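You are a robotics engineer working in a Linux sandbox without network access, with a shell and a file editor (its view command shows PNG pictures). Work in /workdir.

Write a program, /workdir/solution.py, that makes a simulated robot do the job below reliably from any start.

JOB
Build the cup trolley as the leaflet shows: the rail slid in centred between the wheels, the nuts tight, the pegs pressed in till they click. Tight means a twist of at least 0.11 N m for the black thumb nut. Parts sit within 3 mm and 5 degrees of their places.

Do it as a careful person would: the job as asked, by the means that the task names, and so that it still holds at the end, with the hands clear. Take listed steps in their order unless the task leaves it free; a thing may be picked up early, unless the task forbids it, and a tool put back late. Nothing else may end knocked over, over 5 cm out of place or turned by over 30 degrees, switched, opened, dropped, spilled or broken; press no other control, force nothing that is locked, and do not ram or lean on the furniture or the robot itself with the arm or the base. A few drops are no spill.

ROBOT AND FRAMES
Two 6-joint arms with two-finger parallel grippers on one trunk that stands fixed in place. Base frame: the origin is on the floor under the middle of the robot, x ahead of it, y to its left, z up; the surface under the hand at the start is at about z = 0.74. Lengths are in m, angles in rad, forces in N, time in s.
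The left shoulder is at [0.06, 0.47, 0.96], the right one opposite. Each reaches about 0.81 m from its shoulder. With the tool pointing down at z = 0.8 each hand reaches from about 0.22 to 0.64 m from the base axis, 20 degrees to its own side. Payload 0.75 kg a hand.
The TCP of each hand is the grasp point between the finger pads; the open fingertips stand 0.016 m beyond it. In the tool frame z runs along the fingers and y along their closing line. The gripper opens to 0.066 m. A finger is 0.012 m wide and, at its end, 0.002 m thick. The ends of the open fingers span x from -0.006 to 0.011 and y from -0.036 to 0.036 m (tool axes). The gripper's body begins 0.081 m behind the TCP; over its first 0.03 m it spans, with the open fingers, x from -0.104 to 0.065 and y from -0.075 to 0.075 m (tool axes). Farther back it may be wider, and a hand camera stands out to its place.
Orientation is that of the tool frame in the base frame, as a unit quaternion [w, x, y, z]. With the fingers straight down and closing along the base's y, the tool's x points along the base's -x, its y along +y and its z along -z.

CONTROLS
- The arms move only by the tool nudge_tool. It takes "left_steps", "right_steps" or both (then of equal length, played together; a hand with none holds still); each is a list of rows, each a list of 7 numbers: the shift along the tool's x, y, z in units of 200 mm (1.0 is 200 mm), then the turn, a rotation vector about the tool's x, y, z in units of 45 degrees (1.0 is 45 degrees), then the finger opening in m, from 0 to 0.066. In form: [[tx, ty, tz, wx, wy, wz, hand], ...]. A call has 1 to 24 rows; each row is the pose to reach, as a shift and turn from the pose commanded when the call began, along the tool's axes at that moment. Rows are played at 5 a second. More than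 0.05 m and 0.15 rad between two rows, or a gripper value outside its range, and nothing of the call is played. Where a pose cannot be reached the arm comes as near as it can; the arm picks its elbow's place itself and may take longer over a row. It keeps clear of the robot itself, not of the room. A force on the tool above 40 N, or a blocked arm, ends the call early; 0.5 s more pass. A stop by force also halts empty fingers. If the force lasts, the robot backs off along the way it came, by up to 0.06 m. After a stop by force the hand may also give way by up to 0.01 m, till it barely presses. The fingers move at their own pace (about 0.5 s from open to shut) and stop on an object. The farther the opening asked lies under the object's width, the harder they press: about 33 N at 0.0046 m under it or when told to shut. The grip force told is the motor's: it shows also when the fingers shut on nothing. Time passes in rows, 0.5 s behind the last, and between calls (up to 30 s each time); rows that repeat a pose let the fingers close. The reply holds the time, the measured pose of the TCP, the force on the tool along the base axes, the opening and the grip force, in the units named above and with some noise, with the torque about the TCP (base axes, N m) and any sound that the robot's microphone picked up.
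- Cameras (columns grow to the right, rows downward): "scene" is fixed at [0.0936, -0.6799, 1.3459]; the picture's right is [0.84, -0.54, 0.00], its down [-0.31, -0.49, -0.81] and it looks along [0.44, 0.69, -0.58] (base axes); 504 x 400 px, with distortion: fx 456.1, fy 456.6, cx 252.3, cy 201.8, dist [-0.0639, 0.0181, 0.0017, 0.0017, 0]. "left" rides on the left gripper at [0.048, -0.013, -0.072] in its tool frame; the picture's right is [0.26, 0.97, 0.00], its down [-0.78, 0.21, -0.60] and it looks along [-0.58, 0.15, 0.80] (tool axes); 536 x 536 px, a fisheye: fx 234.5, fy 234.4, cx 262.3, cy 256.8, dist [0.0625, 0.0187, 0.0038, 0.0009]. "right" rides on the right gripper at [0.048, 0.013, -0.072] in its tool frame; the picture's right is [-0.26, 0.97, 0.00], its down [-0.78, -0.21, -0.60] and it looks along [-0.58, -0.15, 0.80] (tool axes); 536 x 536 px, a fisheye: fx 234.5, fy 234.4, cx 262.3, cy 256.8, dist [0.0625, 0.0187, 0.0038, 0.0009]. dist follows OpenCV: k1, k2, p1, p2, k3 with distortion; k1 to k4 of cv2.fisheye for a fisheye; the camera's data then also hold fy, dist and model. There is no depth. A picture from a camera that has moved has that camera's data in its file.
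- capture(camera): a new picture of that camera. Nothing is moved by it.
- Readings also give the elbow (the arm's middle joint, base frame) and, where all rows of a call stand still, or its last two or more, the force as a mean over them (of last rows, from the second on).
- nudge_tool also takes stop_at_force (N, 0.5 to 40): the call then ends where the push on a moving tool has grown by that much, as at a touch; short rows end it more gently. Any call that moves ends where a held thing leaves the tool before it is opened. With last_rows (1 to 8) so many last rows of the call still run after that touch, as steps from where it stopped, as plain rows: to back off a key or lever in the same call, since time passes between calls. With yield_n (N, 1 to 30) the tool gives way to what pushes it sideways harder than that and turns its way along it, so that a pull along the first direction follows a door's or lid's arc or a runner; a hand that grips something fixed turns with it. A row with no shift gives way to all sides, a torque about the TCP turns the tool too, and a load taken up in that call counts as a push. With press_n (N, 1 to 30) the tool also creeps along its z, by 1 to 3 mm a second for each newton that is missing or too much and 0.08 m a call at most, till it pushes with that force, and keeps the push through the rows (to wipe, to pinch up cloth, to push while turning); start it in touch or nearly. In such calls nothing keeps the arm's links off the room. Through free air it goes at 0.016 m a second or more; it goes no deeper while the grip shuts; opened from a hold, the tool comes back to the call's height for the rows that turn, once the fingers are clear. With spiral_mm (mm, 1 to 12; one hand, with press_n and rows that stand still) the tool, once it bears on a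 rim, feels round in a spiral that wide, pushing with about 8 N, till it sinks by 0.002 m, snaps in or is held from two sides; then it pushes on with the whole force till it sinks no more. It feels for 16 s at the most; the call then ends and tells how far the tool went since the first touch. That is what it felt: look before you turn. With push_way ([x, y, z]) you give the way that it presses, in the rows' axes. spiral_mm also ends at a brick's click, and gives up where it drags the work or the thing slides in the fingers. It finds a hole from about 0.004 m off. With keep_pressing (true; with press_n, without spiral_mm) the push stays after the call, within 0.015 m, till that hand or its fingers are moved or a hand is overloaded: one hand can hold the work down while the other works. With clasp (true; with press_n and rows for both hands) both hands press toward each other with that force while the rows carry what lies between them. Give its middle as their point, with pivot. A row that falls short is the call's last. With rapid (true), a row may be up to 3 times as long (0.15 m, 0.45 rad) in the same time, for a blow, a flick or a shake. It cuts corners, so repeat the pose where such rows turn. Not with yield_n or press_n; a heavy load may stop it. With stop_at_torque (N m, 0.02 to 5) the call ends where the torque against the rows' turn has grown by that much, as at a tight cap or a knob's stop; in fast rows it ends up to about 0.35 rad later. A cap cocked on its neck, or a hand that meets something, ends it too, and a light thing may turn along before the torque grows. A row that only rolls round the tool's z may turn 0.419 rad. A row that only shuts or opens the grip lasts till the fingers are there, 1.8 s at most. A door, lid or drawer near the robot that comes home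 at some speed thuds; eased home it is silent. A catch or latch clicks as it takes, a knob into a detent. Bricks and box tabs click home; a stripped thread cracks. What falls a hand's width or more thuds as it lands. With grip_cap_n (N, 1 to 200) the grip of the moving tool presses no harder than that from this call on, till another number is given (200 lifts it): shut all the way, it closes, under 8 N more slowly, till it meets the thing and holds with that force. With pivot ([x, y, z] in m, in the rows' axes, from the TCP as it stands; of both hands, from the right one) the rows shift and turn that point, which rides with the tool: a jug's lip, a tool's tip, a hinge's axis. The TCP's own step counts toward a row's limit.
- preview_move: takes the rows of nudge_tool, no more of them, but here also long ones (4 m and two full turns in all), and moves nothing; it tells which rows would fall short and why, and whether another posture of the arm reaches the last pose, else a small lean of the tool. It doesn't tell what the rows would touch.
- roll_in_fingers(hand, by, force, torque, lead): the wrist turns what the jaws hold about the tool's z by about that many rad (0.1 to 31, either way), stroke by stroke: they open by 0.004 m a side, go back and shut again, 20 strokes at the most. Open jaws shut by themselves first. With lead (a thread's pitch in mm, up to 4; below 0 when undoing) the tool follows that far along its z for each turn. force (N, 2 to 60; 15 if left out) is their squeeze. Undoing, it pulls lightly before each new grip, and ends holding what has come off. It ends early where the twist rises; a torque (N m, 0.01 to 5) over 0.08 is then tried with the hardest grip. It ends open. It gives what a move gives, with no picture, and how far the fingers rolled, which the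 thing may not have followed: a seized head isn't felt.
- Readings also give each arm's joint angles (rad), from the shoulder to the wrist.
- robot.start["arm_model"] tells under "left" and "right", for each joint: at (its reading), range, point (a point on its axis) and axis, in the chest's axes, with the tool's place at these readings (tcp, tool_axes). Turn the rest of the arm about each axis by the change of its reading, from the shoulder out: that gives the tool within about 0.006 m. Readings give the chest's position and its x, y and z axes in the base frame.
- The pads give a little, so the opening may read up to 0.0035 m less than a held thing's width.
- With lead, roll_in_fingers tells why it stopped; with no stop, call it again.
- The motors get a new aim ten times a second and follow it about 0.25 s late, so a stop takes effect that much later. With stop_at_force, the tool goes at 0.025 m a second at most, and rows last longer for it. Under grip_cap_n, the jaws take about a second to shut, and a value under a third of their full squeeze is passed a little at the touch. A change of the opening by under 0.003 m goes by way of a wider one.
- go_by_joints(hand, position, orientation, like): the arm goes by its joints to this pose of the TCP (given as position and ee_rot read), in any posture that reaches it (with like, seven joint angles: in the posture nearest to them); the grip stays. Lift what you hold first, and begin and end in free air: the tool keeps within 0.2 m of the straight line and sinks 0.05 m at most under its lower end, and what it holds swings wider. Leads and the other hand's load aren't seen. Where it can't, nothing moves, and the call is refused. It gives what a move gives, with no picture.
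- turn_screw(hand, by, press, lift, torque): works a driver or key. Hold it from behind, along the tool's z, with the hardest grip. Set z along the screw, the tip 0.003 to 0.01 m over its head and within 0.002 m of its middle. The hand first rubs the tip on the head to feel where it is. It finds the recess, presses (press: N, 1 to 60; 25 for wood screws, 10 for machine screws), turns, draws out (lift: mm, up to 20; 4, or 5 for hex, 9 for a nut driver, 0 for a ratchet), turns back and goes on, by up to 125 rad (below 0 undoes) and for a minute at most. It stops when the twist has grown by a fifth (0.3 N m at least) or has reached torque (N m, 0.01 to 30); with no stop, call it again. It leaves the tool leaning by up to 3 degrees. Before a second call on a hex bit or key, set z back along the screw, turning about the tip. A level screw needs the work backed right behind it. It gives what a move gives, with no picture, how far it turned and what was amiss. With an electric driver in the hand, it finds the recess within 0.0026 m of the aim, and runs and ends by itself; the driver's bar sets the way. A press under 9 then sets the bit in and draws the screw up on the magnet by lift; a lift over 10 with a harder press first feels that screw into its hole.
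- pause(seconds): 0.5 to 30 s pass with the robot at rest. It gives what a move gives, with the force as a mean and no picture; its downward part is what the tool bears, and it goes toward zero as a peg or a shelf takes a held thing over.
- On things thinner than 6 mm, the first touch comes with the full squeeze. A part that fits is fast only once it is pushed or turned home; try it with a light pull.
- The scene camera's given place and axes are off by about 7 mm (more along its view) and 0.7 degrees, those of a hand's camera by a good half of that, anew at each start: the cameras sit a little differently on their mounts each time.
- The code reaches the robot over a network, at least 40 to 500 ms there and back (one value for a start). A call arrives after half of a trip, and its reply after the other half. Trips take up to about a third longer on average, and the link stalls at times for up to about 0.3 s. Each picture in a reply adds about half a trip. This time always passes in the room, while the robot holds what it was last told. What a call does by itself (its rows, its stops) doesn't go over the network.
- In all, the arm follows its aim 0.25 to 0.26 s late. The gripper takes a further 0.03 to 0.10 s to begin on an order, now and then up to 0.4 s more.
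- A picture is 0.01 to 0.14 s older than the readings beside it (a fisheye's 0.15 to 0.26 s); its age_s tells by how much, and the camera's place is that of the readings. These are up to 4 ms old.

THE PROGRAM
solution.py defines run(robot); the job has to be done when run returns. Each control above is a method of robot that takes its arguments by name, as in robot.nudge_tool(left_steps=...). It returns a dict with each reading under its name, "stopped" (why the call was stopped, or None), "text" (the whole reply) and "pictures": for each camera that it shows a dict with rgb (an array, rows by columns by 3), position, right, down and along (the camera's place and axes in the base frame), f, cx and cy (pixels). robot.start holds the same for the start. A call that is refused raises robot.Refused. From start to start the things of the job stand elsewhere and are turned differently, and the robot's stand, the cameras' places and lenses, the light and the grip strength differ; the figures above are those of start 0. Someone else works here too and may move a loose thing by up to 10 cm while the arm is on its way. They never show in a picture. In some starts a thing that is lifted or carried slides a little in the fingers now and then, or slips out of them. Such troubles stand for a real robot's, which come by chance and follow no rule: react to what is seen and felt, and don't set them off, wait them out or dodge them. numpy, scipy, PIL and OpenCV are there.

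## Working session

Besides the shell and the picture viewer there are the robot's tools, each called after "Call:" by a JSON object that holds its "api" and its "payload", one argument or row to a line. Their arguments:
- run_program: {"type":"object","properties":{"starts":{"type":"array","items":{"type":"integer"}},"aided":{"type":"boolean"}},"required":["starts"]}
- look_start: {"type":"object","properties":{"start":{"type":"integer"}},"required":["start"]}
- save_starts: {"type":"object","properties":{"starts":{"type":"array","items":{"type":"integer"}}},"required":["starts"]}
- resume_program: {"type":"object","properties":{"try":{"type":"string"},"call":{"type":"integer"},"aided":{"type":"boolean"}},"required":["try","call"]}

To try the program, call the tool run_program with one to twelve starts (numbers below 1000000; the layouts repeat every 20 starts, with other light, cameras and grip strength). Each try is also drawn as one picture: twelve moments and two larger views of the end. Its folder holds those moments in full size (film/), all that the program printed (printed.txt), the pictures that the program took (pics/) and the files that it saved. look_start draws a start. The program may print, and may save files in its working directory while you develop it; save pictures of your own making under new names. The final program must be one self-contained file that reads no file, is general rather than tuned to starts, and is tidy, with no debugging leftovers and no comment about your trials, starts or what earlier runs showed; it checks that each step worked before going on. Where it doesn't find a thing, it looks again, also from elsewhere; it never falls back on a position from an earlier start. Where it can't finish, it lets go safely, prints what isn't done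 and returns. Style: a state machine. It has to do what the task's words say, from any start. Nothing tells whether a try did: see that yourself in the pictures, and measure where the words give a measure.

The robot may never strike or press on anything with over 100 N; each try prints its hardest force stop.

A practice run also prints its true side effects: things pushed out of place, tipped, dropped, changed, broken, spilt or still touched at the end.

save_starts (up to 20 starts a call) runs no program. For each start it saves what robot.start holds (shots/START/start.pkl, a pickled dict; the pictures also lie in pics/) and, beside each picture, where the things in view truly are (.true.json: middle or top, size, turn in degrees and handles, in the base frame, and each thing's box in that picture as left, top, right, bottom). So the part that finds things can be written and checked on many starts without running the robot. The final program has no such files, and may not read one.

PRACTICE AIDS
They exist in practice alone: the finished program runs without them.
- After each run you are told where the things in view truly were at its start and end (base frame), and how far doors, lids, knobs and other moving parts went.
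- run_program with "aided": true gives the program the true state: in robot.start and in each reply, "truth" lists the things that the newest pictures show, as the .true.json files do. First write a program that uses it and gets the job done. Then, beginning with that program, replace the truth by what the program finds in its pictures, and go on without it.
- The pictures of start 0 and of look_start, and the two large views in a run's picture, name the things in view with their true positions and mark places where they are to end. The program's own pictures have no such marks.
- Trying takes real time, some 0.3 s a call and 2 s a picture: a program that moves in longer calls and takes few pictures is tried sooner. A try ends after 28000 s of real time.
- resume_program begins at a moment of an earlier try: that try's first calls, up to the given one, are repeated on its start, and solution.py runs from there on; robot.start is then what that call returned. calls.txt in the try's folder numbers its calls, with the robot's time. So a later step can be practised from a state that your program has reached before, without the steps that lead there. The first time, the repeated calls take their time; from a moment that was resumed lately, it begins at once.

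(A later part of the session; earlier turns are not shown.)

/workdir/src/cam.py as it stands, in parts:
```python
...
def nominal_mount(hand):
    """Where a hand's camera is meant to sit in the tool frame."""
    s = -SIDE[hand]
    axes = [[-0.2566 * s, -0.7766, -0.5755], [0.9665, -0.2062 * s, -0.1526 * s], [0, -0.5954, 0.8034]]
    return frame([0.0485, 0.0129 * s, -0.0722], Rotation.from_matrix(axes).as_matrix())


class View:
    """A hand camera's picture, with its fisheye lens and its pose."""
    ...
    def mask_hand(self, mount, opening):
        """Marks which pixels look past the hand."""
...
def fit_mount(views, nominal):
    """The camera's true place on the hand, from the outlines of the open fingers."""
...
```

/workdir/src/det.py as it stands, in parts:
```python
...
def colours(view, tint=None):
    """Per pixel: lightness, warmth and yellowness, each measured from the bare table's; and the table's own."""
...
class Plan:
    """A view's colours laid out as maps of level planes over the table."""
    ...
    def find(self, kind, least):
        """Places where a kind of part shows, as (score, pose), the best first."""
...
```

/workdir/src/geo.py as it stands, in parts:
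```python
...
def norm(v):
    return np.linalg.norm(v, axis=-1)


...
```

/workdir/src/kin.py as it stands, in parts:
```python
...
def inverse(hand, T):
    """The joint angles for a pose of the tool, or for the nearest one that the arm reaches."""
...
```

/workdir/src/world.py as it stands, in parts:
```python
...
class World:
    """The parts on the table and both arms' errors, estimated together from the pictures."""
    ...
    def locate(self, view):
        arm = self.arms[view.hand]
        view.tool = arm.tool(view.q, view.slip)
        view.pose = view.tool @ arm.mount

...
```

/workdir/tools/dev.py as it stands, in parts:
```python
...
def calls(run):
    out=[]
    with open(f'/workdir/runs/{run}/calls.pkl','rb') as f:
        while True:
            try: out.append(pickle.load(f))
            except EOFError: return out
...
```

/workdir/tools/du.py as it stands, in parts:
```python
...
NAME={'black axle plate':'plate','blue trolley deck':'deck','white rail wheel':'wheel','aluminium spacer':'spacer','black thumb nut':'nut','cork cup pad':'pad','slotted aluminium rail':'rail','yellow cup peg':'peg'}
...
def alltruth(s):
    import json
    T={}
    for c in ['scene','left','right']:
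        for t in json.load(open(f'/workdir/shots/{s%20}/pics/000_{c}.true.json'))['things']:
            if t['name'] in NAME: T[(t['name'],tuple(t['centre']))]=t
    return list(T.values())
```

```bash
cd /workdir; cat src/kin.py src/world.py
```

```text
from det import *


# ---------------------------------------------------------------- arm geometry

UPPER_ARM, FOREARM, HAND = np.array([0.05955, 0, 0.3]), 0.3, 0.1998
DOWN = np.diag([-1.0, 1.0, -1.0])


def shoulder(hand):
    return np.array([0.06, 0.47 * SIDE[hand], 0.96])


def forward(hand, q):
    """The tool's pose for waist, shoulder, elbow, forearm roll, wrist pitch and twist."""
    waist = rot_z(q[0])
    fore = waist @ rot_y(q[1] + q[2])
    R = fore @ rot_z(q[3]) @ rot_y(q[4]) @ rot_z(q[5])
    return frame(shoulder(hand) + waist @ rot_y(q[1]) @ UPPER_ARM + fore[:, 2] * FOREARM + R[:, 2] * HAND, R)


def wrist(hand, T):
    return T[:3, 3] - T[:3, 2] * HAND - shoulder(hand)


def inverse(hand, T):
    """The joint angles for a pose of the tool, or for the nearest one that the arm reaches."""
    w, upper, lean = wrist(hand, T), norm(UPPER_ARM), np.arctan2(UPPER_ARM[0], UPPER_ARM[2])
    bend = np.arccos(np.clip((w @ w - upper ** 2 - FOREARM ** 2) / (2 * upper * FOREARM), -1, 1))
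    lift = np.arctan2(norm(w[:2]), w[2]) - np.arctan2(FOREARM * np.sin(bend), upper + FOREARM * np.cos(bend))
    waist = np.arctan2(w[1], w[0])
    M = (rot_z(waist) @ rot_y(lift + bend)).T @ T[:3, :3]
    return np.array([waist, lift - lean, bend + lean, np.arctan2(M[1, 2], M[0, 2]),
                     np.arccos(np.clip(M[2, 2], -1, 1)), np.arctan2(M[2, 1], -M[2, 0])])


def jacobian(hand, q):
    T = forward(hand, q)
    return np.array([gap(T, forward(hand, q + d)) for d in 1e-6 * np.eye(6)]).T / 1e-6


def pointing(p, heading, tilt=0.0):
    """A pose with the fingers down, or tilted from there toward a heading."""
    return frame(p, rot_z(heading) @ rot_y(-tilt) @ DOWN)


def bearing(hand, p):
    d = np.asarray(p)[:2] - shoulder(hand)[:2]
    return np.arctan2(d[1], d[0])


class Calibration:
    """How an arm's true joints and camera differ from what it reads."""

    def __init__(self, hand):
        self.hand, self.mount = hand, nominal_mount(hand)
        self.errors, self.slip = np.zeros(8), np.zeros(6)

    def prior(self):
        middle = (0.42, 0.15 * SIDE[self.hand], 0.85)
        q = inverse(self.hand, pointing(middle, bearing(self.hand, middle)))
        J = jacobian(self.hand, q)[:3] @ self.effects(q)
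        spread = np.array([2.0, 2.0, 2.0, 3.0, 3.0, 2.2, 0.4, 0.8]) * DEG
        return np.linalg.inv(np.diag(spread ** -2) + J.T @ J / (5 * MM) ** 2)

    def effects(self, q):
        """Joint changes per error: six offsets, and the sag of shoulder and elbow under their load."""
        fore = np.sin(q[1] + q[2])
        sag = np.zeros((6, 2))
        sag[1, 0], sag[2, 1] = np.sin(q[1] + 0.2) + 0.6 * fore - 1.2, fore - 1
        return np.c_[np.eye(6), sag]

    def tool(self, q, slip=None):
        """The true pose of the tool at a reading of the joints."""
        return nudged(forward(self.hand, q + self.effects(q) @ self.errors), self.slip if slip is None else slip)

    def reading(self, T):
        """What the joints read when the tool is truly at a pose."""
        q = inverse(self.hand, nudged(T, -self.slip))
        return q - self.effects(q) @ self.errors
from kin import *


# ---------------------------------------------------------------- what is known of the table

SLIP = np.array([0.7 * MM] * 3 + [0.15 * DEG] * 3)
LOOSE = np.array([0.03, 0.03, 0.3])


class Part:
    """A thing of the kit, or several that are joined."""

    def __init__(self, kind, pose):
        self.kind, self.pose, self.shape = kind, pose, SHAPES[kind]
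        self.scores = []

    @property
    def xy(self):
        return self.pose[:2, 3]

    def state(self):
        return np.r_[self.xy, yaw_of(self.pose)]

    def distance(self, P):
        return self.shape.distance(apply(inv(self.pose), P))


class Outline:
    """The edge points of a part that a view shows."""

    def __init__(self, view, part, others=(), spacing=2.5):
        self.view, self.part = view, part
        eye = view.pose[:3, 3]
        step = spacing * norm(part.pose[:3, 3] - eye) / view.focal[0]
        P, T = part.shape.contour(apply(inv(part.pose), eye), step)
        W = apply(part.pose, P)
        keep = view.shows(view.pixels(W))
        for other in others:
            if other is not part and keep.any() and self.may_hide(other, W[keep], eye):
                back = inv(other.pose)
                keep[keep] = ~other.shape.hides(apply(back, W[keep]), apply(back, eye), -0.5 * MM)
        self.P, self.T = P[keep], T[keep]

    @staticmethod
    def may_hide(other, W, eye):
        radius = 0.03 if other.kind in ("nut", "spacer", "wheel") else 0.125
        return norm(np.cross(unit(W - eye), other.pose[:3, 3] - eye)).min() < radius

    def project(self):
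        return self.view.project(inv(self.view.pose) @ self.part.pose, self.P, self.T)

    def measure(self, reach):
        """World points, their normals in the picture, the edges' offsets from them, and weights."""
        px, normal = self.project()
        offset, strength = self.view.edge_offsets(px, normal, reach)
        w = 4 * ramp(strength, 1.5, 9) / (1 + (3 * offset / reach) ** 2) ** 2 * min(1, np.sqrt(30 / len(px)))
        return apply(self.part.pose, self.P), normal, offset, w

    def support(self):
        """The share of the points that lie on an edge."""
        if not len(self.P):
            return 0.0
        offset, strength = self.view.edge_offsets(*self.project(), 2)
        return float(np.mean(ramp(strength, 1.5, 4) * ramp(np.abs(offset), 1.4, 0.7)))


class Mark:
    """Where a view's colours showed a part."""

    def __init__(self, view, kind, score, pose):
        self.view, self.kind, self.score, self.part = view, kind, score, None
        size, height, turns = LOOKS[kind]
        self.P = MM * np.array([(x * size[0] / 3, 0, height) for x in ((-1, 1) if turns else (0,))])
        self.rays = unit(apply(inv(view.pose) @ pose, self.P))

    def pose(self):
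        """The part's place by the view's present pose."""
        eye, D = self.view.pose[:3, 3], self.rays @ self.view.pose[:3, :3].T
        W = eye + D * ((TABLE + self.P[0, 2] - eye[2]) / D[:, 2:])
        return on_table(*W.mean(0)[:2], np.arctan2(*(W[-1] - W[0])[1::-1]))

    def measure(self, reach):
        W, px = apply(self.part.pose, self.P), self.view.lens(self.rays)
        miss = min((px[::way] - self.view.pixels(W) for way in (1, -1)), key=np.linalg.norm)
        w = (0.25 if len(W) > 1 else 1.0) / (1 + (norm(miss) / reach) ** 2)
        return np.repeat(W, 2, 0), np.tile(np.eye(2), (len(W), 1)), miss.ravel(), np.repeat(w, 2)


class World:
    """The parts on the table and both arms' errors, estimated together from the pictures."""

    def __init__(self):
        self.arms = {hand: Calibration(hand) for hand in SIDE}
        self.parts = []
        self.cov = block_diag(*[arm.prior() for arm in self.arms.values()])
        self.mean, self.fitted = self.state(), None

    def state(self):
        return np.concatenate([arm.errors for arm in self.arms.values()] + [part.state() for part in self.parts])

    def slot(self, part):
        return 16 + 3 * self.parts.index(part) + np.arange(3)

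    def of_kind(self, kind):
        return [part for part in self.parts if part.kind == kind]

    def add(self, part, spread=LOOSE):
        """Puts a part on the map at its present pose, or anew if it is there already."""
        if part in self.parts:
            self.remove(part)
        self.parts.append(part)
        self.mean, self.cov = np.r_[self.mean, part.state()], block_diag(self.cov, np.diag(np.square(spread)))
        return part

    def remove(self, part):
        keep = np.delete(np.arange(len(self.mean)), self.slot(part))
        self.mean, self.cov = self.mean[keep], self.cov[np.ix_(keep, keep)]
        self.parts.remove(part)

    def locate(self, view):
        arm = self.arms[view.hand]
        view.tool = arm.tool(view.q, view.slip)
        view.pose = view.tool @ arm.mount

    def solve(self, views, clues, reaches):
        """Fits arms, parts and the views' own small errors to marks or outlines."""
        n, known = len(self.mean), np.linalg.inv(self.cov)
        prior = block_diag(known, *[np.diag(SLIP ** -2)] * len(views))
        joints = [jacobian(v.hand, v.q) @ self.arms[v.hand].effects(v.q) for v in views]
        for reach in reaches:
            drift = self.state() - self.mean
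            drift[18::3] = wrapped(drift[18::3])
            H, b = prior.copy(), -prior @ np.concatenate([drift] + [view.slip for view in views])
            for clue in clues:
                view, part, k = clue.view, clue.part, views.index(clue.view)
                W, normal, offset, w = clue.measure(reach)
                g = view.pull(W, normal)
                by_tool = -np.c_[g, np.cross(W - view.tool[:3, 3], g)]
                J = np.c_[by_tool @ joints[k], g[:, :2], np.cross(W - part.pose[:3, 3], g)[:, 2], by_tool]
                at = np.r_[8 * list(SIDE).index(view.hand) + np.arange(8), self.slot(part), n + 6 * k + np.arange(6)]
                H[np.ix_(at, at)] += J.T @ (w[:, None] * J)
                b[at] += J.T @ (w * offset)
            x = np.linalg.solve(H, b)
            for arm, step in zip(self.arms.values(), x[:16].reshape(2, 8)):
                arm.errors = arm.errors + step
            for part, step in zip(self.parts, x[16:n].reshape(-1, 3)):
                part.pose = nudged(part.pose, np.r_[step[:2], 0, 0, 0, step[2]])
            for view, step in zip(views, x[n:].reshape(-1, 6)):
                view.slip = view.slip + step
                self.locate(view)
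            self.fitted = H

    def commit(self):
        """Takes the last fit as what is known from now on."""
        n = len(self.mean)
        wander = np.r_[np.full(16, 0.01 * DEG), np.tile([0.05 * MM, 0.05 * MM, 0.03 * DEG], len(self.parts))]
        self.mean, self.cov = self.state(), np.linalg.inv(self.fitted)[:n, :n] + np.diag(wander ** 2)

    def outlines(self, view, held=()):
        """The outlines of all parts that a view shows well enough."""
        eye = view.pose[:3, 3]
        near = [part for part in self.parts if norm(part.pose[:3, 3] - eye) < (0.3 if part.kind == "spacer" else 0.45)]
        found = [Outline(view, part, self.parts + list(held)) for part in near]
        return [outline for outline in found if len(outline.P) >= 8]
```

```bash
cd /workdir; cat src/motion.py tools/dev.py tools/du.py; cat solution.py
```

```text
from world import *


# ---------------------------------------------------------------- moving the arms

def line(A, B, step=0.03, turn=0.12):
    """Poses on the straight way from A to B, without A."""
    d = gap(A, B)
    n = int(max(1, np.ceil(norm(d[:3]) / step), np.ceil(norm(d[3:]) / turn)))
    return [nudged(A, d * k / n) for k in range(1, n + 1)]


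def friction(q):
    """How far each joint's reading lies from its command, after a move up and after a move down in angle."""
    load = ramp(0.306 * np.sin(q[1] + 0.2) + 0.3 * np.sin(q[1] + q[2]), 0.15, 0.55)
    return (1e-3 * np.array([-2.8, 4, 0, -4, -5, -2.5]), 1e-3 * np.array([2.8, 22 + 22 * load, 10, 4, 5, 2.5]))


class Arm:
    """One arm: what it reads, what it was last told, and what it holds."""

    def __init__(self, hand, calibration, reply):
        self.hand, self.calibration = hand, calibration
        self.read(reply)
        self.aim, self.opening = self.q.copy(), OPEN
        self.held, self.grasp = None, None

    def read(self, reply):
        w, x, y, z = reply[self.hand + "_ee_rot"]
        self.q = inverse(self.hand, frame(reply[self.hand + "_position"], Rotation.from_quat([x, y, z, w]).as_matrix()))
        self.width = reply[self.hand + "_grip_width"]
        self.force = np.array(reply[self.hand + "_wrist_force"])

    @property
    def tool(self):
        return self.calibration.tool(self.q)

    def commands(self, readings):
        """Joint commands that lead through these readings in spite of the joints' friction."""
        last, lag, self.way, out = self.q.copy(), self.q - self.aim, np.zeros(6), []
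        for q in readings:
            moving = np.abs(q - last) > 6e-4
            self.way[moving] = np.sign(q - last)[moving]
            last[moving] = q[moving]
            rising, falling = friction(q)
            lag = np.where(self.way > 0, rising, np.where(self.way < 0, falling, lag))
            out.append(last - lag)
        return out

    def rows(self, commands, openings):
        """The rows of nudge_tool for joint commands."""
        back = inv(forward(self.hand, self.aim))
        steps = [back @ forward(self.hand, command) for command in commands]
        return [[float(v) for v in np.r_[T[:3, 3] / 0.2, turn_of(T[:3, :3]) / (45 * DEG), opening]]
                for T, opening in zip(steps, openings)]

    def settle(self):
        """Reckons the command from the reading, after a move through free air."""
        rising, falling = friction(self.q)
        lag = np.clip(self.q - self.aim, rising, falling)
        self.aim = self.q - np.where(self.way > 0, rising, np.where(self.way < 0, falling, lag))


class Body:
    """The robot: both arms and their cameras."""

    def __init__(self, robot, world):
        self.robot, self.world = robot, world
        self.arms = {hand: Arm(hand, world.arms[hand], robot.start) for hand in SIDE}
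        self.reply = None

    def call(self, control, **arguments):
        self.reply = getattr(self.robot, control)(**arguments)
        for arm in self.arms.values():
            arm.read(self.reply)
        return self.reply

    def send(self, arm, commands, **options):
        """Plays joint commands; steps that are too long for a row are split."""
        fine = [arm.aim]
        for command in commands:
            d = gap(forward(arm.hand, fine[-1]), forward(arm.hand, command))
            n = int(max(norm(d[:3]) / 0.045, norm(d[3:]) / 0.135, np.abs(command - fine[-1]).max() / 0.3)) + 1
            fine += list(np.linspace(fine[-1], command, n + 1)[1:])
        for k in range(1, len(fine), 24):
            batch = fine[k:k + 24]
            rows = arm.rows(batch, [arm.opening] * len(batch))
            self.call("nudge_tool", **{arm.hand + "_steps": rows}, **options)
            arm.aim = batch[-1]
            if self.reply["stopped"]:
                arm.aim = arm.q - np.mean(friction(arm.q), 0)
                arm.way[:] = 0
                return False
        return True

    def follow(self, arm, poses, rest=1, free=True, **options):
        """Leads the tool through true poses; in free air the command is then reckoned anew."""
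        commands = arm.commands([arm.calibration.reading(T) for T in poses])
        done = self.send(arm, commands + commands[-1:] * rest, **options)
        if done and free:
            arm.settle()
        return done

    def go(self, arm, T, step=0.03, **options):
        return self.follow(arm, line(arm.tool, T, step), **options)

    def reach(self, arm, T, within=0.6 * MM, tries=4, step=0.03):
        """Goes to a pose and corrects till the readings agree with it."""
        for _ in range(tries):
            miss = gap(arm.tool, T)
            if norm(miss[:3]) < within and norm(miss[3:]) < 0.5 * DEG:
                break
            self.go(arm, T, step, rest=2)
        return norm(gap(arm.tool, T)[:3])

    def grip(self, arm, opening, rows=1, **options):
        arm.opening = float(np.clip(opening, 0, OPEN))
        arm.way = np.zeros(6)
        self.send(arm, [arm.aim] * rows, **options)

    def snap(self, arm):
        """A picture from the hand's camera, placed by the arm's calibration."""
        view = View(self.robot.capture(camera=arm.hand)["pictures"][arm.hand])
        view.hand, view.slip, view.opening = arm.hand, np.zeros(6), arm.width
        arm.q = view.q = inverse(arm.hand, view.pose @ inv(nominal_mount(arm.hand)))
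        view.mask_hand(arm.calibration.mount, arm.width)
        self.world.locate(view)
        return view
import sys; sys.path.insert(0,'/workdir/src')
import pickle, numpy as np, time, os, traceback
class Tap:
    """logs every call and reply"""
    def __init__(s,robot):
        s._r=robot; s.start=robot.start; s.Refused=robot.Refused; s.n=0; s.f=open('calls.pkl','wb'); s.truth={}
        pickle.dump(('start',{},dict(robot.start)),s.f); s.see(robot.start); s.last=robot.start
    def see(s,r):
        if r.get('truth'): s.truth=r['truth']
    def __getattr__(s,name):
        if name.startswith('_'): raise AttributeError(name)
        def call(**kw):
            s.n+=1
            try: r=getattr(s._r,name)(**kw)
            except s.Refused as e:
                print('REFUSED',name,e); pickle.dump((name,kw,str(e)),s.f); raise
            pickle.dump((name,kw,dict(r)),s.f); s.f.flush(); s.see(r)
            if 'clock' in r: s.last=r
            if r.get('stopped'): print('STOPPED',s.n,r['stopped'])
            return r
        return call
def calls(run):
    out=[]
    with open(f'/workdir/runs/{run}/calls.pkl','rb') as f:
        while True:
            try: out.append(pickle.load(f))
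            except EOFError: return out
class Replay:
    """plays a log back to the program, whatever it asks"""
    class Refused(Exception): pass
    class End(BaseException): pass
    def __init__(s,run,n=0): s.log=calls(run); s.start=s.last=s.log[0][2]; s.n=n; s.truth=s.start.get('truth')
    def __getattr__(s,name):
        if name.startswith('_'): raise AttributeError(name)
        def call(**kw):
            s.n+=1
            if s.n>=len(s.log) or s.log[s.n][0]!=name: raise s.End(f'call {s.n} {name}')
            r=s.log[s.n][2]
            if isinstance(r,str): raise s.Refused(r)
            if 'clock' in r: s.last=r
            if r.get('truth'): s.truth=r['truth']
            return r
        return call
import sys; sys.path.insert(0,'/workdir/src')
import pickle, numpy as np, cv2, time, glob
np.set_printoptions(linewidth=200,suppress=True,precision=2)
NAME={'black axle plate':'plate','blue trolley deck':'deck','white rail wheel':'wheel','aluminium spacer':'spacer','black thumb nut':'nut','cork cup pad':'pad','slotted aluminium rail':'rail','yellow cup peg':'peg'}
def caps(run):
    return [e for e in pickle.load(open(f'/workdir/runs/{run}/log.pkl','rb')) if e['kind']=='cap']
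def crop(v,c,half,sc,pts=(),gain=1.0,gamma=1.0):
    M=np.array([[sc,0,-(c[0]-half)*sc],[0,sc,-(c[1]-half)*sc]],float)
    im=cv2.warpAffine(v.rgb[...,::-1].copy(),M,(int(2*half*sc),)*2,flags=cv2.INTER_CUBIC)
    im=(np.clip(im*gain/255,0,1)**gamma*255).astype(np.uint8).copy()
    cols=[(0,0,255),(0,255,0),(255,0,255),(255,255,0)]
    for k,P in enumerate(pts):
        for p in np.reshape(P,(-1,2)):
            q=M@[p[0],p[1],1]
            if abs(q).max()<5000: cv2.circle(im,(int(round(q[0]*8)),int(round(q[1]*8))),8 if sc>2.5 else 4,cols[k%4],-1,cv2.LINE_AA,3)
    return im
def grid(ims,cols,out):
    H=max(i.shape[0] for i in ims);W=max(i.shape[1] for i in ims); rows=(len(ims)+cols-1)//cols
    M=np.zeros((rows*H,cols*W,3),np.uint8)
    for k,i in enumerate(ims): M[k//cols*H:k//cols*H+i.shape[0],k%cols*W:k%cols*W+i.shape[1]]=i
    cv2.imwrite(out,M)
def alltruth(s):
    import json
    T={}
    for c in ['scene','left','right']:
        for t in json.load(open(f'/workdir/shots/{s%20}/pics/000_{c}.true.json'))['things']:
            if t['name'] in NAME: T[(t['name'],tuple(t['centre']))]=t
    return list(T.values())
import sys; sys.path.insert(0,'/workdir/tools')
from dev import *
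from motion import *
np.set_printoptions(linewidth=200,suppress=True,precision=1)
def run(robot):
    robot=Tap(robot); W=World(); B=Body(robot,W); h='left'; a=B.arms[h]
    p=(0.40,0.12,0.87); T=pointing(p,bearing(h,p)); B.go(a,raised(T,0.03)); B.go(a,T,rest=3)
    def test(name,seq,n=8):
        E=[]
        for k in range(n):
            for rows in seq(k):
                rows=[list(map(float,np.r_[np.array(r[:3])*MM/0.2,np.array(r[3:])*1e-3/(45*DEG),0.066])) for r in rows]
                B.call('nudge_tool',left_steps=rows); a.aim=inverse(h,forward(h,a.aim)@frame(np.array(rows[-1][:3])*0.2,spin(np.array(rows[-1][3:6])*45*DEG)))
            E.append(gap(forward(h,a.aim),forward(h,a.q))*1e3)
        E=np.array(E); R=rot_z(bearing(h,p)); E=np.c_[E[:,:3]@R,E[:,3:]@R]
        print(name,'mean',E.mean(0),'sd',E.std(0),'rad',E[:,0],'lat',E[:,1])
    Z=[0]*6; u=np.array([3,3,-6,0,0,20.])
    test('zero',lambda k:[[Z]])
    test('tiny',lambda k:[[[0.002*(-1)**k,0,0,0,0,0]]])
    test('back+zero same call',lambda k:[[u,u,u,u/2,Z,Z,Z]])
    test('two calls',lambda k:[[u,u,u],[-u/2,-u,-u,-u]])
    test('two calls + zero',lambda k:[[u,u,u],[-u/2,-u],[Z,Z]])
    test('two calls long hold',lambda k:[[u,u,u],[-u/2]+[-u]*14])
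    test('two calls slow',lambda k:[[u,u,u],[-u*(i+1)/12 for i in range(12)]+[-u]*2])
    test('steps .3',lambda k:[[-u*0.1]*2],12)
    test('steps 1',lambda k:[[-u*0.3]*2],10)
    test('two calls force stop',lambda k:[[u,u,u],[-u/2,-u,-u,-u]],1)
    print(robot.preview_move(left_steps=[[0.1,0,0,0,0,0,0.066]])['text'])
```

View /workdir/start0/pics/000_scene.png

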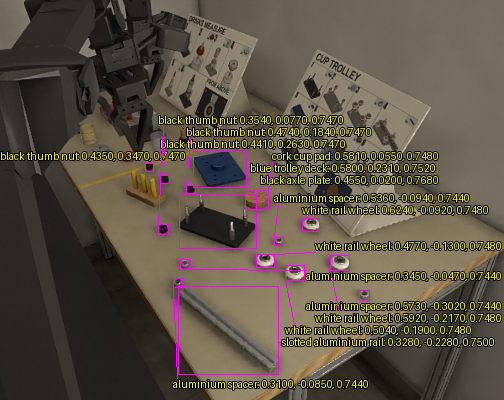

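```bash
cd /workdir; ls v | head -80; ls runs; cat tools/cal5.py; cat tools/cal3.py; ls runs/007_start0 runs/007_start0/pics; cat shots/0/pics/000_scene.true.json | head -c 1500
```

```text
a.png
b.png
ba.pkl
ba2.pkl
ba3.pkl
cal1.pkl
cal3.pkl
fing.pkl
m0.png
m12.png
m18.png
m6.png
s0.png
s1.png
s2.png
s3.png
002_start0
003_start0
004_start0
004_start1
004_start2
004_start3
005_start18
006_start10
006_start14
006_start17
006_start2
006_start3
006_start5
006_start8
006_start9
007_start0
007_start1
007_start10
007_start11
007_start19
007_start2
007_start3
007_start4
007_start5
007_start6
007_start7
007_start9
008_start19
import sys; sys.path.insert(0,'/workdir/tools')
from du import *
from world import *
D=pickle.load(open('/workdir/v/cal3.pkl','rb')); Wt=1/np.array([MM]*3+[0.25*DEG]*3)
sets=[[v for v in d['views'] if v[0]==h] for d in D for h in SIDE]; sets=[s for s in sets if len(s)>=8]
def design(s,ncols):
    A=[];b=[];Gm=[]
    c=Calibration(s[0][0]); c.errors[:6]=np.median([inverse(h,T)-q for h,q,T,_ in s],0)
    for h,q,T,_ in s:
        J=jacobian(h,q+c.errors[:6]); A.append((Wt[:,None]*(J@c.effects(q)))[:,:ncols]); b.append(Wt*gap(c.tool(q),T)); Gm.append(Wt[:,None]*block_diag(T[:3,:3],T[:3,:3]))
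    return np.vstack(A),np.concatenate(b),np.vstack(Gm),c
for ncols,usem in ((6,0),(8,0),(8,1)):
    R=[];X=[]
    for s in sets:
        A,b,Gm,c=design(s,ncols)
        if usem: A=np.c_[A,Gm[:,:5]]
        pr=np.diag(np.r_[[1/(3*DEG)]*ncols,[1/MM]*3*usem,[1/(0.3*DEG)]*2*usem]); w=np.ones(len(b))
        for i in range(5): x=np.linalg.solve(A.T@(w[:,None]*A)+pr**2*0.25,A.T@(w*b)); r=b-A@x; w=1/(1+r*r)
        R.append(r.reshape(-1,6)); x[:6]+=c.errors[:6]; X.append(x/np.r_[[DEG]*ncols,[MM]*3*usem,[DEG]*2*usem])
    R=np.vstack(R); X=np.array(X); print(ncols,usem,'res',1.48*np.median(np.abs(R),0)*[1,1,1,.25,.25,.25],'\n mean',X.mean(0),'\n sd',X.std(0))
print(X); print(np.sqrt(np.diag(Calibration('left').prior()))/DEG)
import sys; sys.path.insert(0,'/workdir/tools')
from du import *
import world
from world import *
import kit
from scipy.spatial import cKDTree
R=pickle.load(open('/workdir/v/cal1.pkl','rb'))
def load(k):
    out,objs=R[k]; s=out[0]['s']; C=[c for c in caps(f'006_start{s}') if c['cam']!='scene']; W=World(); V=[]
    for n,T in objs: W.add(Part(NAME[n],T),[0.5*MM,0.5*MM,0.5*DEG])
    for o in out:
        if o['n']<4 or o['tag']=='play' and len(V) and V[-1].tag=='play': continue
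        h=o['h']; v=View(C[o['idx']]['pic']); v.tag=o['tag']; v.hand=h; W.arms[h].mount=o['M']; v.mask_hand(o['M'],OPEN); v.q=inverse(h,o['read']); v.true=o['true']; V.append(v)
    for h in SIDE:
        VV=[v for v in V if v.hand==h]
        if VV: W.arms[h].errors[:6]=np.median([inverse(h,v.true)-v.q for v in VV],0)
    for v in V: v.slip=gap(W.arms[v.hand].tool(v.q),v.true); W.locate(v)
    return W,V
if __name__=='__main__':
    world.SLIP=SLIP*5; res=[]
    for k in range(8):
        W,V=load(k); t=time.time(); O=[o for v in V for o in W.outlines(v)]; t1=time.time(); W.solve(V,O,(3,2.5,2,2,2,2))
        sup={kind:np.round(np.percentile([o.support() for o in O if o.part.kind==kind],[10,50]),2).tolist() for kind in set(o.part.kind for o in O)}
        print(k,len(V),len(O),round(t1-t,1),round(time.time()-t1,1),sup)
        res.append(dict(parts=[(p.kind,p.pose) for p in W.parts],views=[(v.hand,v.q,v.tool,v.tag) for v in V]))
    pickle.dump(res,open('/workdir/v/cal3.pkl','wb'))
runs/007_start0:
calls.pkl
calls.txt
film
film.png
pics
printed.txt
solution.py

runs/007_start0/pics:
000_left.json
000_left.png
000_right.json
000_right.png
000_scene.json
000_scene.png
005_right.json
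005_right.png
007_right.json
007_right.png
009_right.json
009_right.png
012_right.json
012_right.png
016_left.json
016_left.png
018_left.json
018_left.png
020_left.json
020_left.png
023_left.json
023_left.png
{"time_s": 0.0, "things": [{"name": "black axle plate", "centre": [0.455, 0.02, 0.768], "size": [0.15, 0.084, 0.056], "yaw": -63.0, "tilt": 0, "foot_top_z": [0.74, 0.796], "box": [179, 194, 256, 248]}, {"name": "aluminium spacer", "centre": [0.573, -0.302, 0.744], "size": [0.017, 0.017, 0.009], "yaw": 63.0, "tilt": 0, "foot_top_z": [0.74, 0.749], "box": [359, 290, 369, 300]}, {"name": "white rail wheel", "centre": [0.477, -0.13, 0.748], "size": [0.036, 0.036, 0.016], "yaw": -95.0, "tilt": 0, "foot_top_z": [0.74, 0.756], "box": [256, 254, 274, 267]}, {"name": "aluminium spacer", "centre": [0.345, -0.047, 0.744], "size": [0.017, 0.017, 0.009], "yaw": -141.0, "tilt": 0, "foot_top_z": [0.74, 0.749], "box": [180, 259, 190, 269]}, {"name": "white rail wheel", "centre": [0.624, -0.092, 0.748], "size": [0.036, 0.036, 0.016], "yaw": -89.0, "tilt": 0, "foot_top_z": [0.74, 0.756], "box": [302, 218, 319, 231]}, {"name": "aluminium spacer", "centre": [0.31, -0.085, 0.744], "size": [0.017, 0.017, 0.009], "yaw": -102.0, "tilt": 0, "foot_top_z": [0.74, 0.749], "box": [173, 278, 182, 287]}, {"name": "white rail wheel", "centre": [0.592, -0.217, 0.748], "size": [0.036, 0.036, 0.016], "yaw": -59.0, "tilt": 0, "foot_top_z": [0.74, 0.756], "box": [330, 255, 349, 270]}, {"name": "aluminium spacer", "centre": [0.536, -0.094, 0.744], "size": [0.017, 0.017, 0.009], "yaw": -109.0, "tilt": 0, "foot_top_z": [0.74, 0.749], "box": [274, 237, 283, 245]}, {"name": "white rail wheel", "centre": [0.504, -0.19
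```

```bash
cd /workdir; cat tools/mont.py | head -25; python3 tools/mont.py v/a.png 4 0.75 runs/007_start0/pics/0{05,07,09,12}_right.png runs/007_start0/pics/0{16,18,20,23}_left.png; cat runs/007_start0/solution.py; cat runs/007_start0/calls.txt
```

```text
import sys,cv2,numpy as np,os
# usage: mont.py out cols scale [rot] files...
out=sys.argv[1]; cols=int(sys.argv[2]); sc=float(sys.argv[3]); fs=sys.argv[4:]
rot=False; crop=None
while fs and (fs[0]=='rot' or fs[0].startswith('crop=')):
    if fs[0]=='rot': rot=True
    else: crop=[int(v) for v in fs[0][5:].split(',')]
    fs=fs[1:]
ims=[]
for f in fs:
    im=cv2.imread(f)
    if crop: im=im[crop[1]:crop[3],crop[0]:crop[2]]
    if rot: im=cv2.rotate(im,cv2.ROTATE_180)
    im=cv2.resize(im,None,fx=sc,fy=sc,interpolation=cv2.INTER_CUBIC if sc>=1 else cv2.INTER_AREA)
    cv2.putText(im,os.path.basename(f)[:-4],(4,16),0,0.5,(0,255,255),1)
    ims.append(im)
H=max(i.shape[0] for i in ims);W=max(i.shape[1] for i in ims)
rows=(len(ims)+cols-1)//cols
M=np.zeros((rows*H,cols*W,3),np.uint8)
for k,i in enumerate(ims): M[k//cols*H:k//cols*H+i.shape[0],k%cols*W:k%cols*W+i.shape[1]]=i
cv2.imwrite(out,M)
import sys; sys.path.insert(0,'/workdir/tools')
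from dev import *
from motion import *
np.set_printoptions(linewidth=200,suppress=True,precision=1)
def run(robot):
    robot=Tap(robot); W=World(); B=Body(robot,W); rng=np.random.default_rng(1)
    def pose(h,x,y,z,tilt,turn=0): 
        p=(x,y*SIDE[h],z); return pointing(p,bearing(h,p)+turn*DEG*SIDE[h],tilt*DEG)
    for h,a in B.arms.items(): B.go(a,pose(h,0.28,0.42,0.98,0),0.04)
    for h in ('right','left'):
        a=B.arms[h]; S=[(0.36,0.34,0.97,0,20),(0.52,0.29,0.97,5,0),(0.50,0.10,0.97,15,35),(0.36,0.07,0.96,5,0)]
        for s in (S if h=='right' else S[::-1]): B.go(a,pose(h,*s),0.04,rest=2); B.snap(a)
        if h=='right': B.go(a,pose(h,0.28,0.42,0.98,0),0.04)
    if robot.start["left_position"][2]>0.987: return
    for h in ('left','right'):
        a=B.arms[h]
        for s in ((0.30,0.32,0.88,0),(0.40,0.2,0.87,10),(0.38,0.02,0.87,0),(0.42,-0.05,0.87,30)):
            T=pose(h,*s); B.reach(a,T); c=a.aim.copy(); sw=[]; d=np.array([1,1.5,-1,1,1,1])*0.03
            B.send(a,[c+d]*3)
            for k in (-1,1,-1,1):
                q=a.q; B.send(a,[c+k*d]*3); sw.append((2*np.abs(d)-np.abs(a.q-q))*1e3)
            q=a.q; B.call('pause',seconds=3); print(h,s,'swing',np.mean(sw,0),'sd',np.std(sw,0),'creep',(a.q-q)*1e3)
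            a.way=np.sign(d); a.settle()
            for k in range(2):
                T2=nudged(T,np.r_[rng.normal(0,0.003,3),0,0,0]); E=[]
                for i in range(3): B.go(a,T2,rest=2); E.append(gap(T2,a.tool)[:3]*1e3)
                B.go(a,raised(T2,-0.02),0.007,rest=2); print('   ',*E,'down',gap(raised(T2,-0.02),a.tool)[:3]*1e3)
        B.go(a,pose(h,0.28,0.42,0.98,0),0.04)
1 2.0 s nudge_tool
2 4.5 s nudge_tool
3 6.1 s nudge_tool
4 6.2 s capture
5 8.2 s nudge_tool
6 8.2 s capture
7 10.2 s nudge_tool
8 10.3 s capture
9 12.9 s nudge_tool
10 12.9 s capture
11 15.5 s nudge_tool
12 18.3 s nudge_tool
13 18.3 s capture
14 20.9 s nudge_tool
15 21.0 s capture
16 23.0 s nudge_tool
17 23.0 s capture
18 25.0 s nudge_tool
19 25.1 s capture
```

View /workdir/v/a.png

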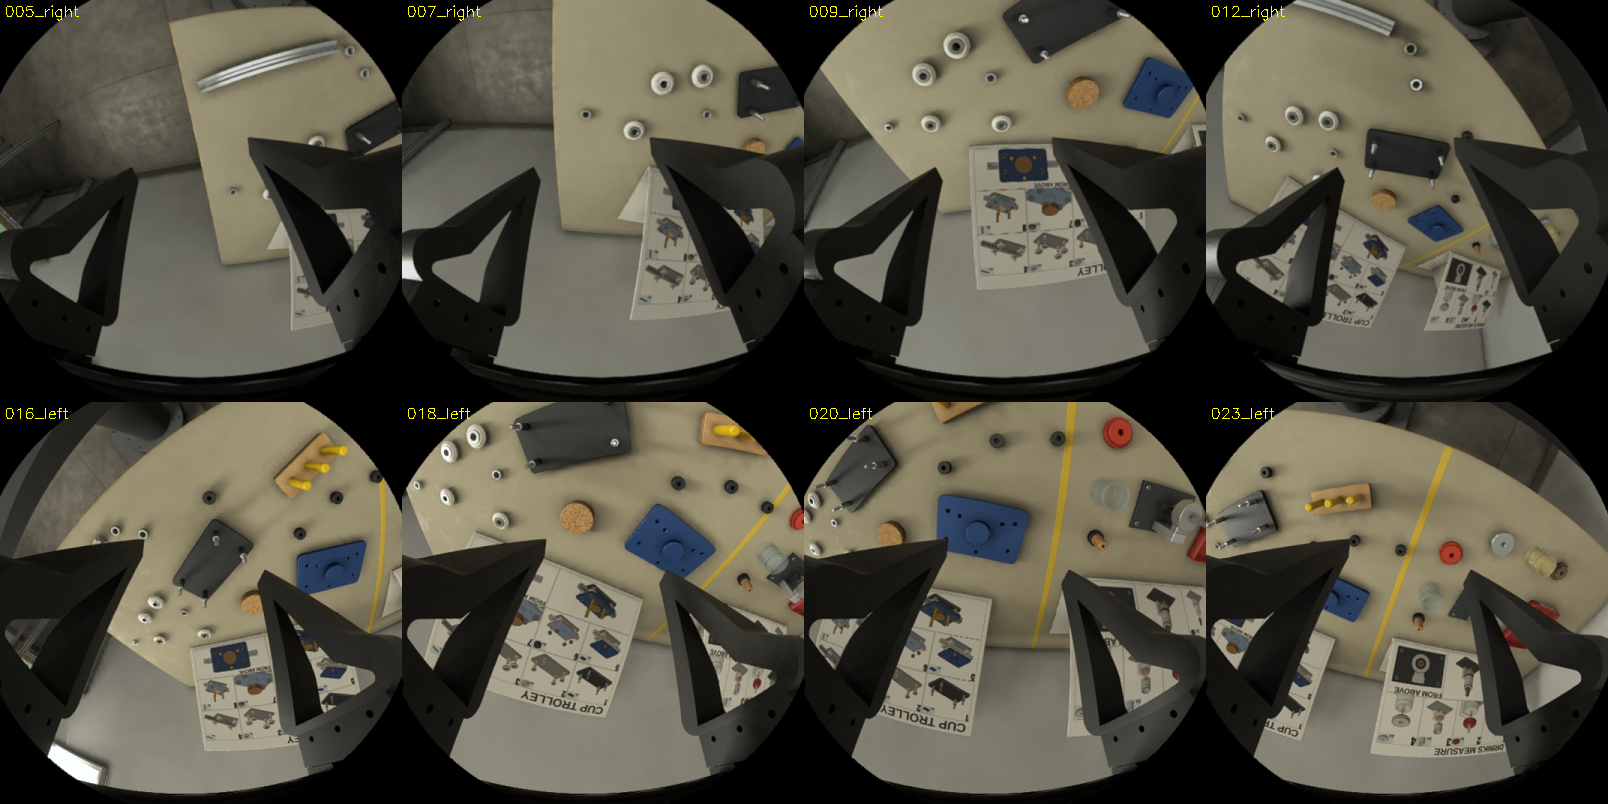

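```bash
cd /workdir; cat > tools/sv.py <<'EOF'
import sys; sys.path.insert(0,'/workdir/tools')
from du import *
from dev import calls
from world import *
STARTS=[0,1,2,3,4,5,6,7,9,10,11,19]
def load(s,W,run=None):
    V=[]
    for name,kw,r in calls(run or f'007_start{s}'):
        if name=='capture' and kw['camera']!='scene':
            h=kw['camera']; v=View(r['pictures'][h]); v.hand=h; v.slip=np.zeros(6); v.opening=OPEN
            v.q=inverse(h,v.pose@inv(nominal_mount(h))); v.truth=r.get('truth'); V.append(v)
    return V[:8]
def truth(s):
    T={}
    for t in alltruth(s): T[(NAME[t['name']],tuple(t['centre']))]=t
    for name,kw,r in calls(f'007_start{s}'):
        for t in (r.get('truth') or []):
            if t['name'] in NAME: T[(NAME[t['name']],tuple(t['centre']))]=t
    return [(k[0],np.array(t['centre']),t['yaw']*DEG) for k,t in T.items()]
if __name__=='__main__':
    s=int(sys.argv[1]); W=World(); V=load(s,W); t=time.time(); T=truth(s)
    for h in SIDE:
        VV=[v for v in V if v.hand==h]; W.arms[h].mount=fit_mount(VV,nominal_mount(h)); tint=None
        for v in VV:
            v.mask_hand(W.arms[h].mount,OPEN); W.locate(v); v.colours,base=colours(v); P=Plan(v); out=[]
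            for kind in LOOKS:
                for sc,pose in P.find(kind,0.6):
                    d=[norm(c[:2]-pose[:2,3]) for k,c,_ in T if k==kind]
                    out.append(f'{kind}:{sc:.2f}/{min(d+[9])*1e3:.0f}')
            print(h,base,' '.join(out))
    print(time.time()-t)
EOF
python3 tools/sv.py 0; python3 tools/sv.py 3
```

```text
left [5.06 0.28 0.08] nut:1.00/22 nut:1.00/31 nut:0.95/9 nut:0.91/40 nut:0.63/47 spacer:1.00/18 spacer:1.00/11 spacer:0.99/17 spacer:0.69/73 spacer:0.67/115 spacer:0.63/86 wheel:0.96/18 wheel:0.96/26 wheel:0.88/30 pad:0.76/28 deck:0.72/40 plate:0.87/7 holder:0.87/9000 holder:0.66/9000
left [5.05 0.28 0.08] nut:1.00/20 nut:1.00/31 nut:0.94/39 spacer:1.00/20 spacer:0.97/49 spacer:0.74/124 spacer:0.68/104 spacer:0.68/521 spacer:0.65/90 spacer:0.62/80 spacer:0.61/68 wheel:0.93/15 wheel:0.91/32 wheel:0.90/33 wheel:0.90/26 wheel:0.63/354 pad:1.00/3 deck:0.72/24 plate:0.91/15 holder:0.76/9000
left [4.96 0.28 0.08] nut:0.97/19 nut:0.83/19 nut:0.74/183 nut:0.73/18 nut:0.68/191 nut:0.66/73 nut:0.65/168 spacer:1.00/46 spacer:0.86/100 spacer:0.67/588 spacer:0.64/376 spacer:0.61/102 pad:0.87/32 deck:0.89/4 plate:0.85/35 holder:0.63/9000
left [5.03 0.28 0.08] nut:1.00/9 nut:0.99/2 nut:0.76/163 nut:0.73/36 nut:0.67/24 nut:0.66/74 nut:0.66/171 nut:0.62/54 spacer:0.83/138 spacer:0.77/499 spacer:0.77/526 spacer:0.75/559 spacer:0.70/542 spacer:0.64/562 wheel:0.68/483 plate:0.77/38 holder:0.86/9000
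right [4.96 0.25 0.08] nut:0.77/146 nut:0.68/43 nut:0.61/127 spacer:1.00/33 spacer:1.00/35 spacer:0.99/32 spacer:0.76/92 spacer:0.65/79 spacer:0.63/236 rail:0.86/22
right [4.96 0.26 0.08] nut:0.71/143 nut:0.62/164 nut:0.60/150 spacer:1.00/22 spacer:1.00/23 spacer:0.63/134 wheel:1.00/21 wheel:0.98/25 wheel:0.94/21 plate:0.77/25
right [5.01 0.26 0.08] nut:0.74/469 nut:0.73/518 nut:0.71/499 nut:0.71/500 nut:0.68/464 nut:0.67/517 nut:0.67/503 nut:0.67/499 nut:0.61/465 nut:0.61/481 nut:0.60/518 nut:0.60/522 spacer:0.99/24 spacer:0.97/25 wheel:0.97/29 wheel:0.91/25 wheel:0.89/23 wheel:0.89/22 pad:1.00/30 deck:0.71/33
right [4.91 0.26 0.08] nut:0.99/37 nut:0.62/161 nut:0.61/142 nut:0.61/177 spacer:1.00/23 spacer:0.99/33 spacer:0.99/23 spacer:0.94/35 spacer:0.72/94 spacer:0.72/209 spacer:0.68/57 spacer:0.65/59 spacer:0.64/82 spacer:0.64/102 spacer:0.63/133 spacer:0.62/107 wheel:0.95/23 wheel:0.93/25 wheel:0.87/34 pad:0.98/44 plate:0.75/28 rail:0.61/49
14.311943769454956
left [5.12 0.22 0.07] nut:1.00/14 nut:0.91/11 nut:0.83/200 nut:0.74/15 nut:0.74/15 nut:0.64/43 nut:0.61/98 spacer:1.00/13 spacer:0.99/18 spacer:0.76/393 spacer:0.74/121 spacer:0.67/96 spacer:0.67/121 spacer:0.65/31 spacer:0.63/311 spacer:0.63/73 spacer:0.61/177 wheel:0.98/17 wheel:0.96/20 wheel:0.84/24 pad:0.99/19 deck:0.84/16 plate:0.86/11 holder:0.79/9000 holder:0.61/9000
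left [5.12 0.22 0.07] nut:1.00/17 nut:0.78/199 spacer:1.00/19 spacer:0.72/433 spacer:0.67/125 spacer:0.66/206 spacer:0.64/113 spacer:0.63/101 spacer:0.63/359 spacer:0.63/367 spacer:0.62/25 wheel:0.96/23 wheel:0.87/18 wheel:0.66/501 deck:0.82/18 plate:0.86/16 rail:0.61/436
left [5.18 0.22 0.07] nut:0.83/17 nut:0.82/14 nut:0.62/71 spacer:0.72/26 spacer:0.71/360 spacer:0.68/356 spacer:0.66/394 spacer:0.65/384 spacer:0.61/420 spacer:0.61/384 spacer:0.60/112 wheel:0.67/611 deck:0.90/12 plate:0.85/19 rail:0.65/586
left [5.14 0.22 0.07] nut:0.94/16 nut:0.88/19 nut:0.86/18 nut:0.80/23 nut:0.68/27 nut:0.66/181 spacer:1.00/20 spacer:0.72/112 spacer:0.66/68 spacer:0.65/373 spacer:0.65/411 wheel:0.68/137 deck:0.80/15 holder:0.83/9000
right [5.1  0.24 0.06] nut:0.79/194 nut:0.73/96 nut:0.69/115 nut:0.67/133 nut:0.66/175 nut:0.65/151 spacer:1.00/3 spacer:1.00/3 spacer:0.99/11 spacer:0.97/7 spacer:0.79/164 spacer:0.68/53 spacer:0.65/83 wheel:0.97/6 pad:0.99/5 rail:0.92/6
right [5.05 0.24 0.06] nut:0.73/22 nut:0.68/193 nut:0.65/212 spacer:1.00/4 spacer:0.62/75 spacer:0.61/236 wheel:1.00/3 wheel:1.00/2 wheel:1.00/3 wheel:0.99/4 plate:0.86/7 rail:0.94/4
right [5.05 0.24 0.06] nut:0.98/8 nut:0.88/533 nut:0.81/536 nut:0.80/536 nut:0.75/526 nut:0.73/541 nut:0.71/562 nut:0.70/543 nut:0.70/547 nut:0.68/561 nut:0.65/524 nut:0.63/579 spacer:0.98/2 spacer:0.70/279 spacer:0.67/262 spacer:0.66/248 spacer:0.61/60 spacer:0.60/189 wheel:0.97/2 wheel:0.94/5 wheel:0.93/5 wheel:0.92/6 plate:0.87/3 rail:0.67/378
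right [5.04 0.24 0.06] nut:1.00/7 nut:1.00/11 nut:0.71/99 nut:0.70/95 nut:0.69/99 nut:0.68/93 nut:0.66/91 nut:0.63/189 nut:0.63/64 nut:0.61/102 spacer:1.00/5 spacer:1.00/5 spacer:0.98/5 spacer:0.74/280 spacer:0.63/53 spacer:0.61/144 spacer:0.60/217 spacer:0.60/83 wheel:1.00/7 wheel:0.98/9 wheel:0.93/10 wheel:0.84/9 pad:0.91/3 plate:0.87/7 rail:0.94/6
13.010496854782104
```

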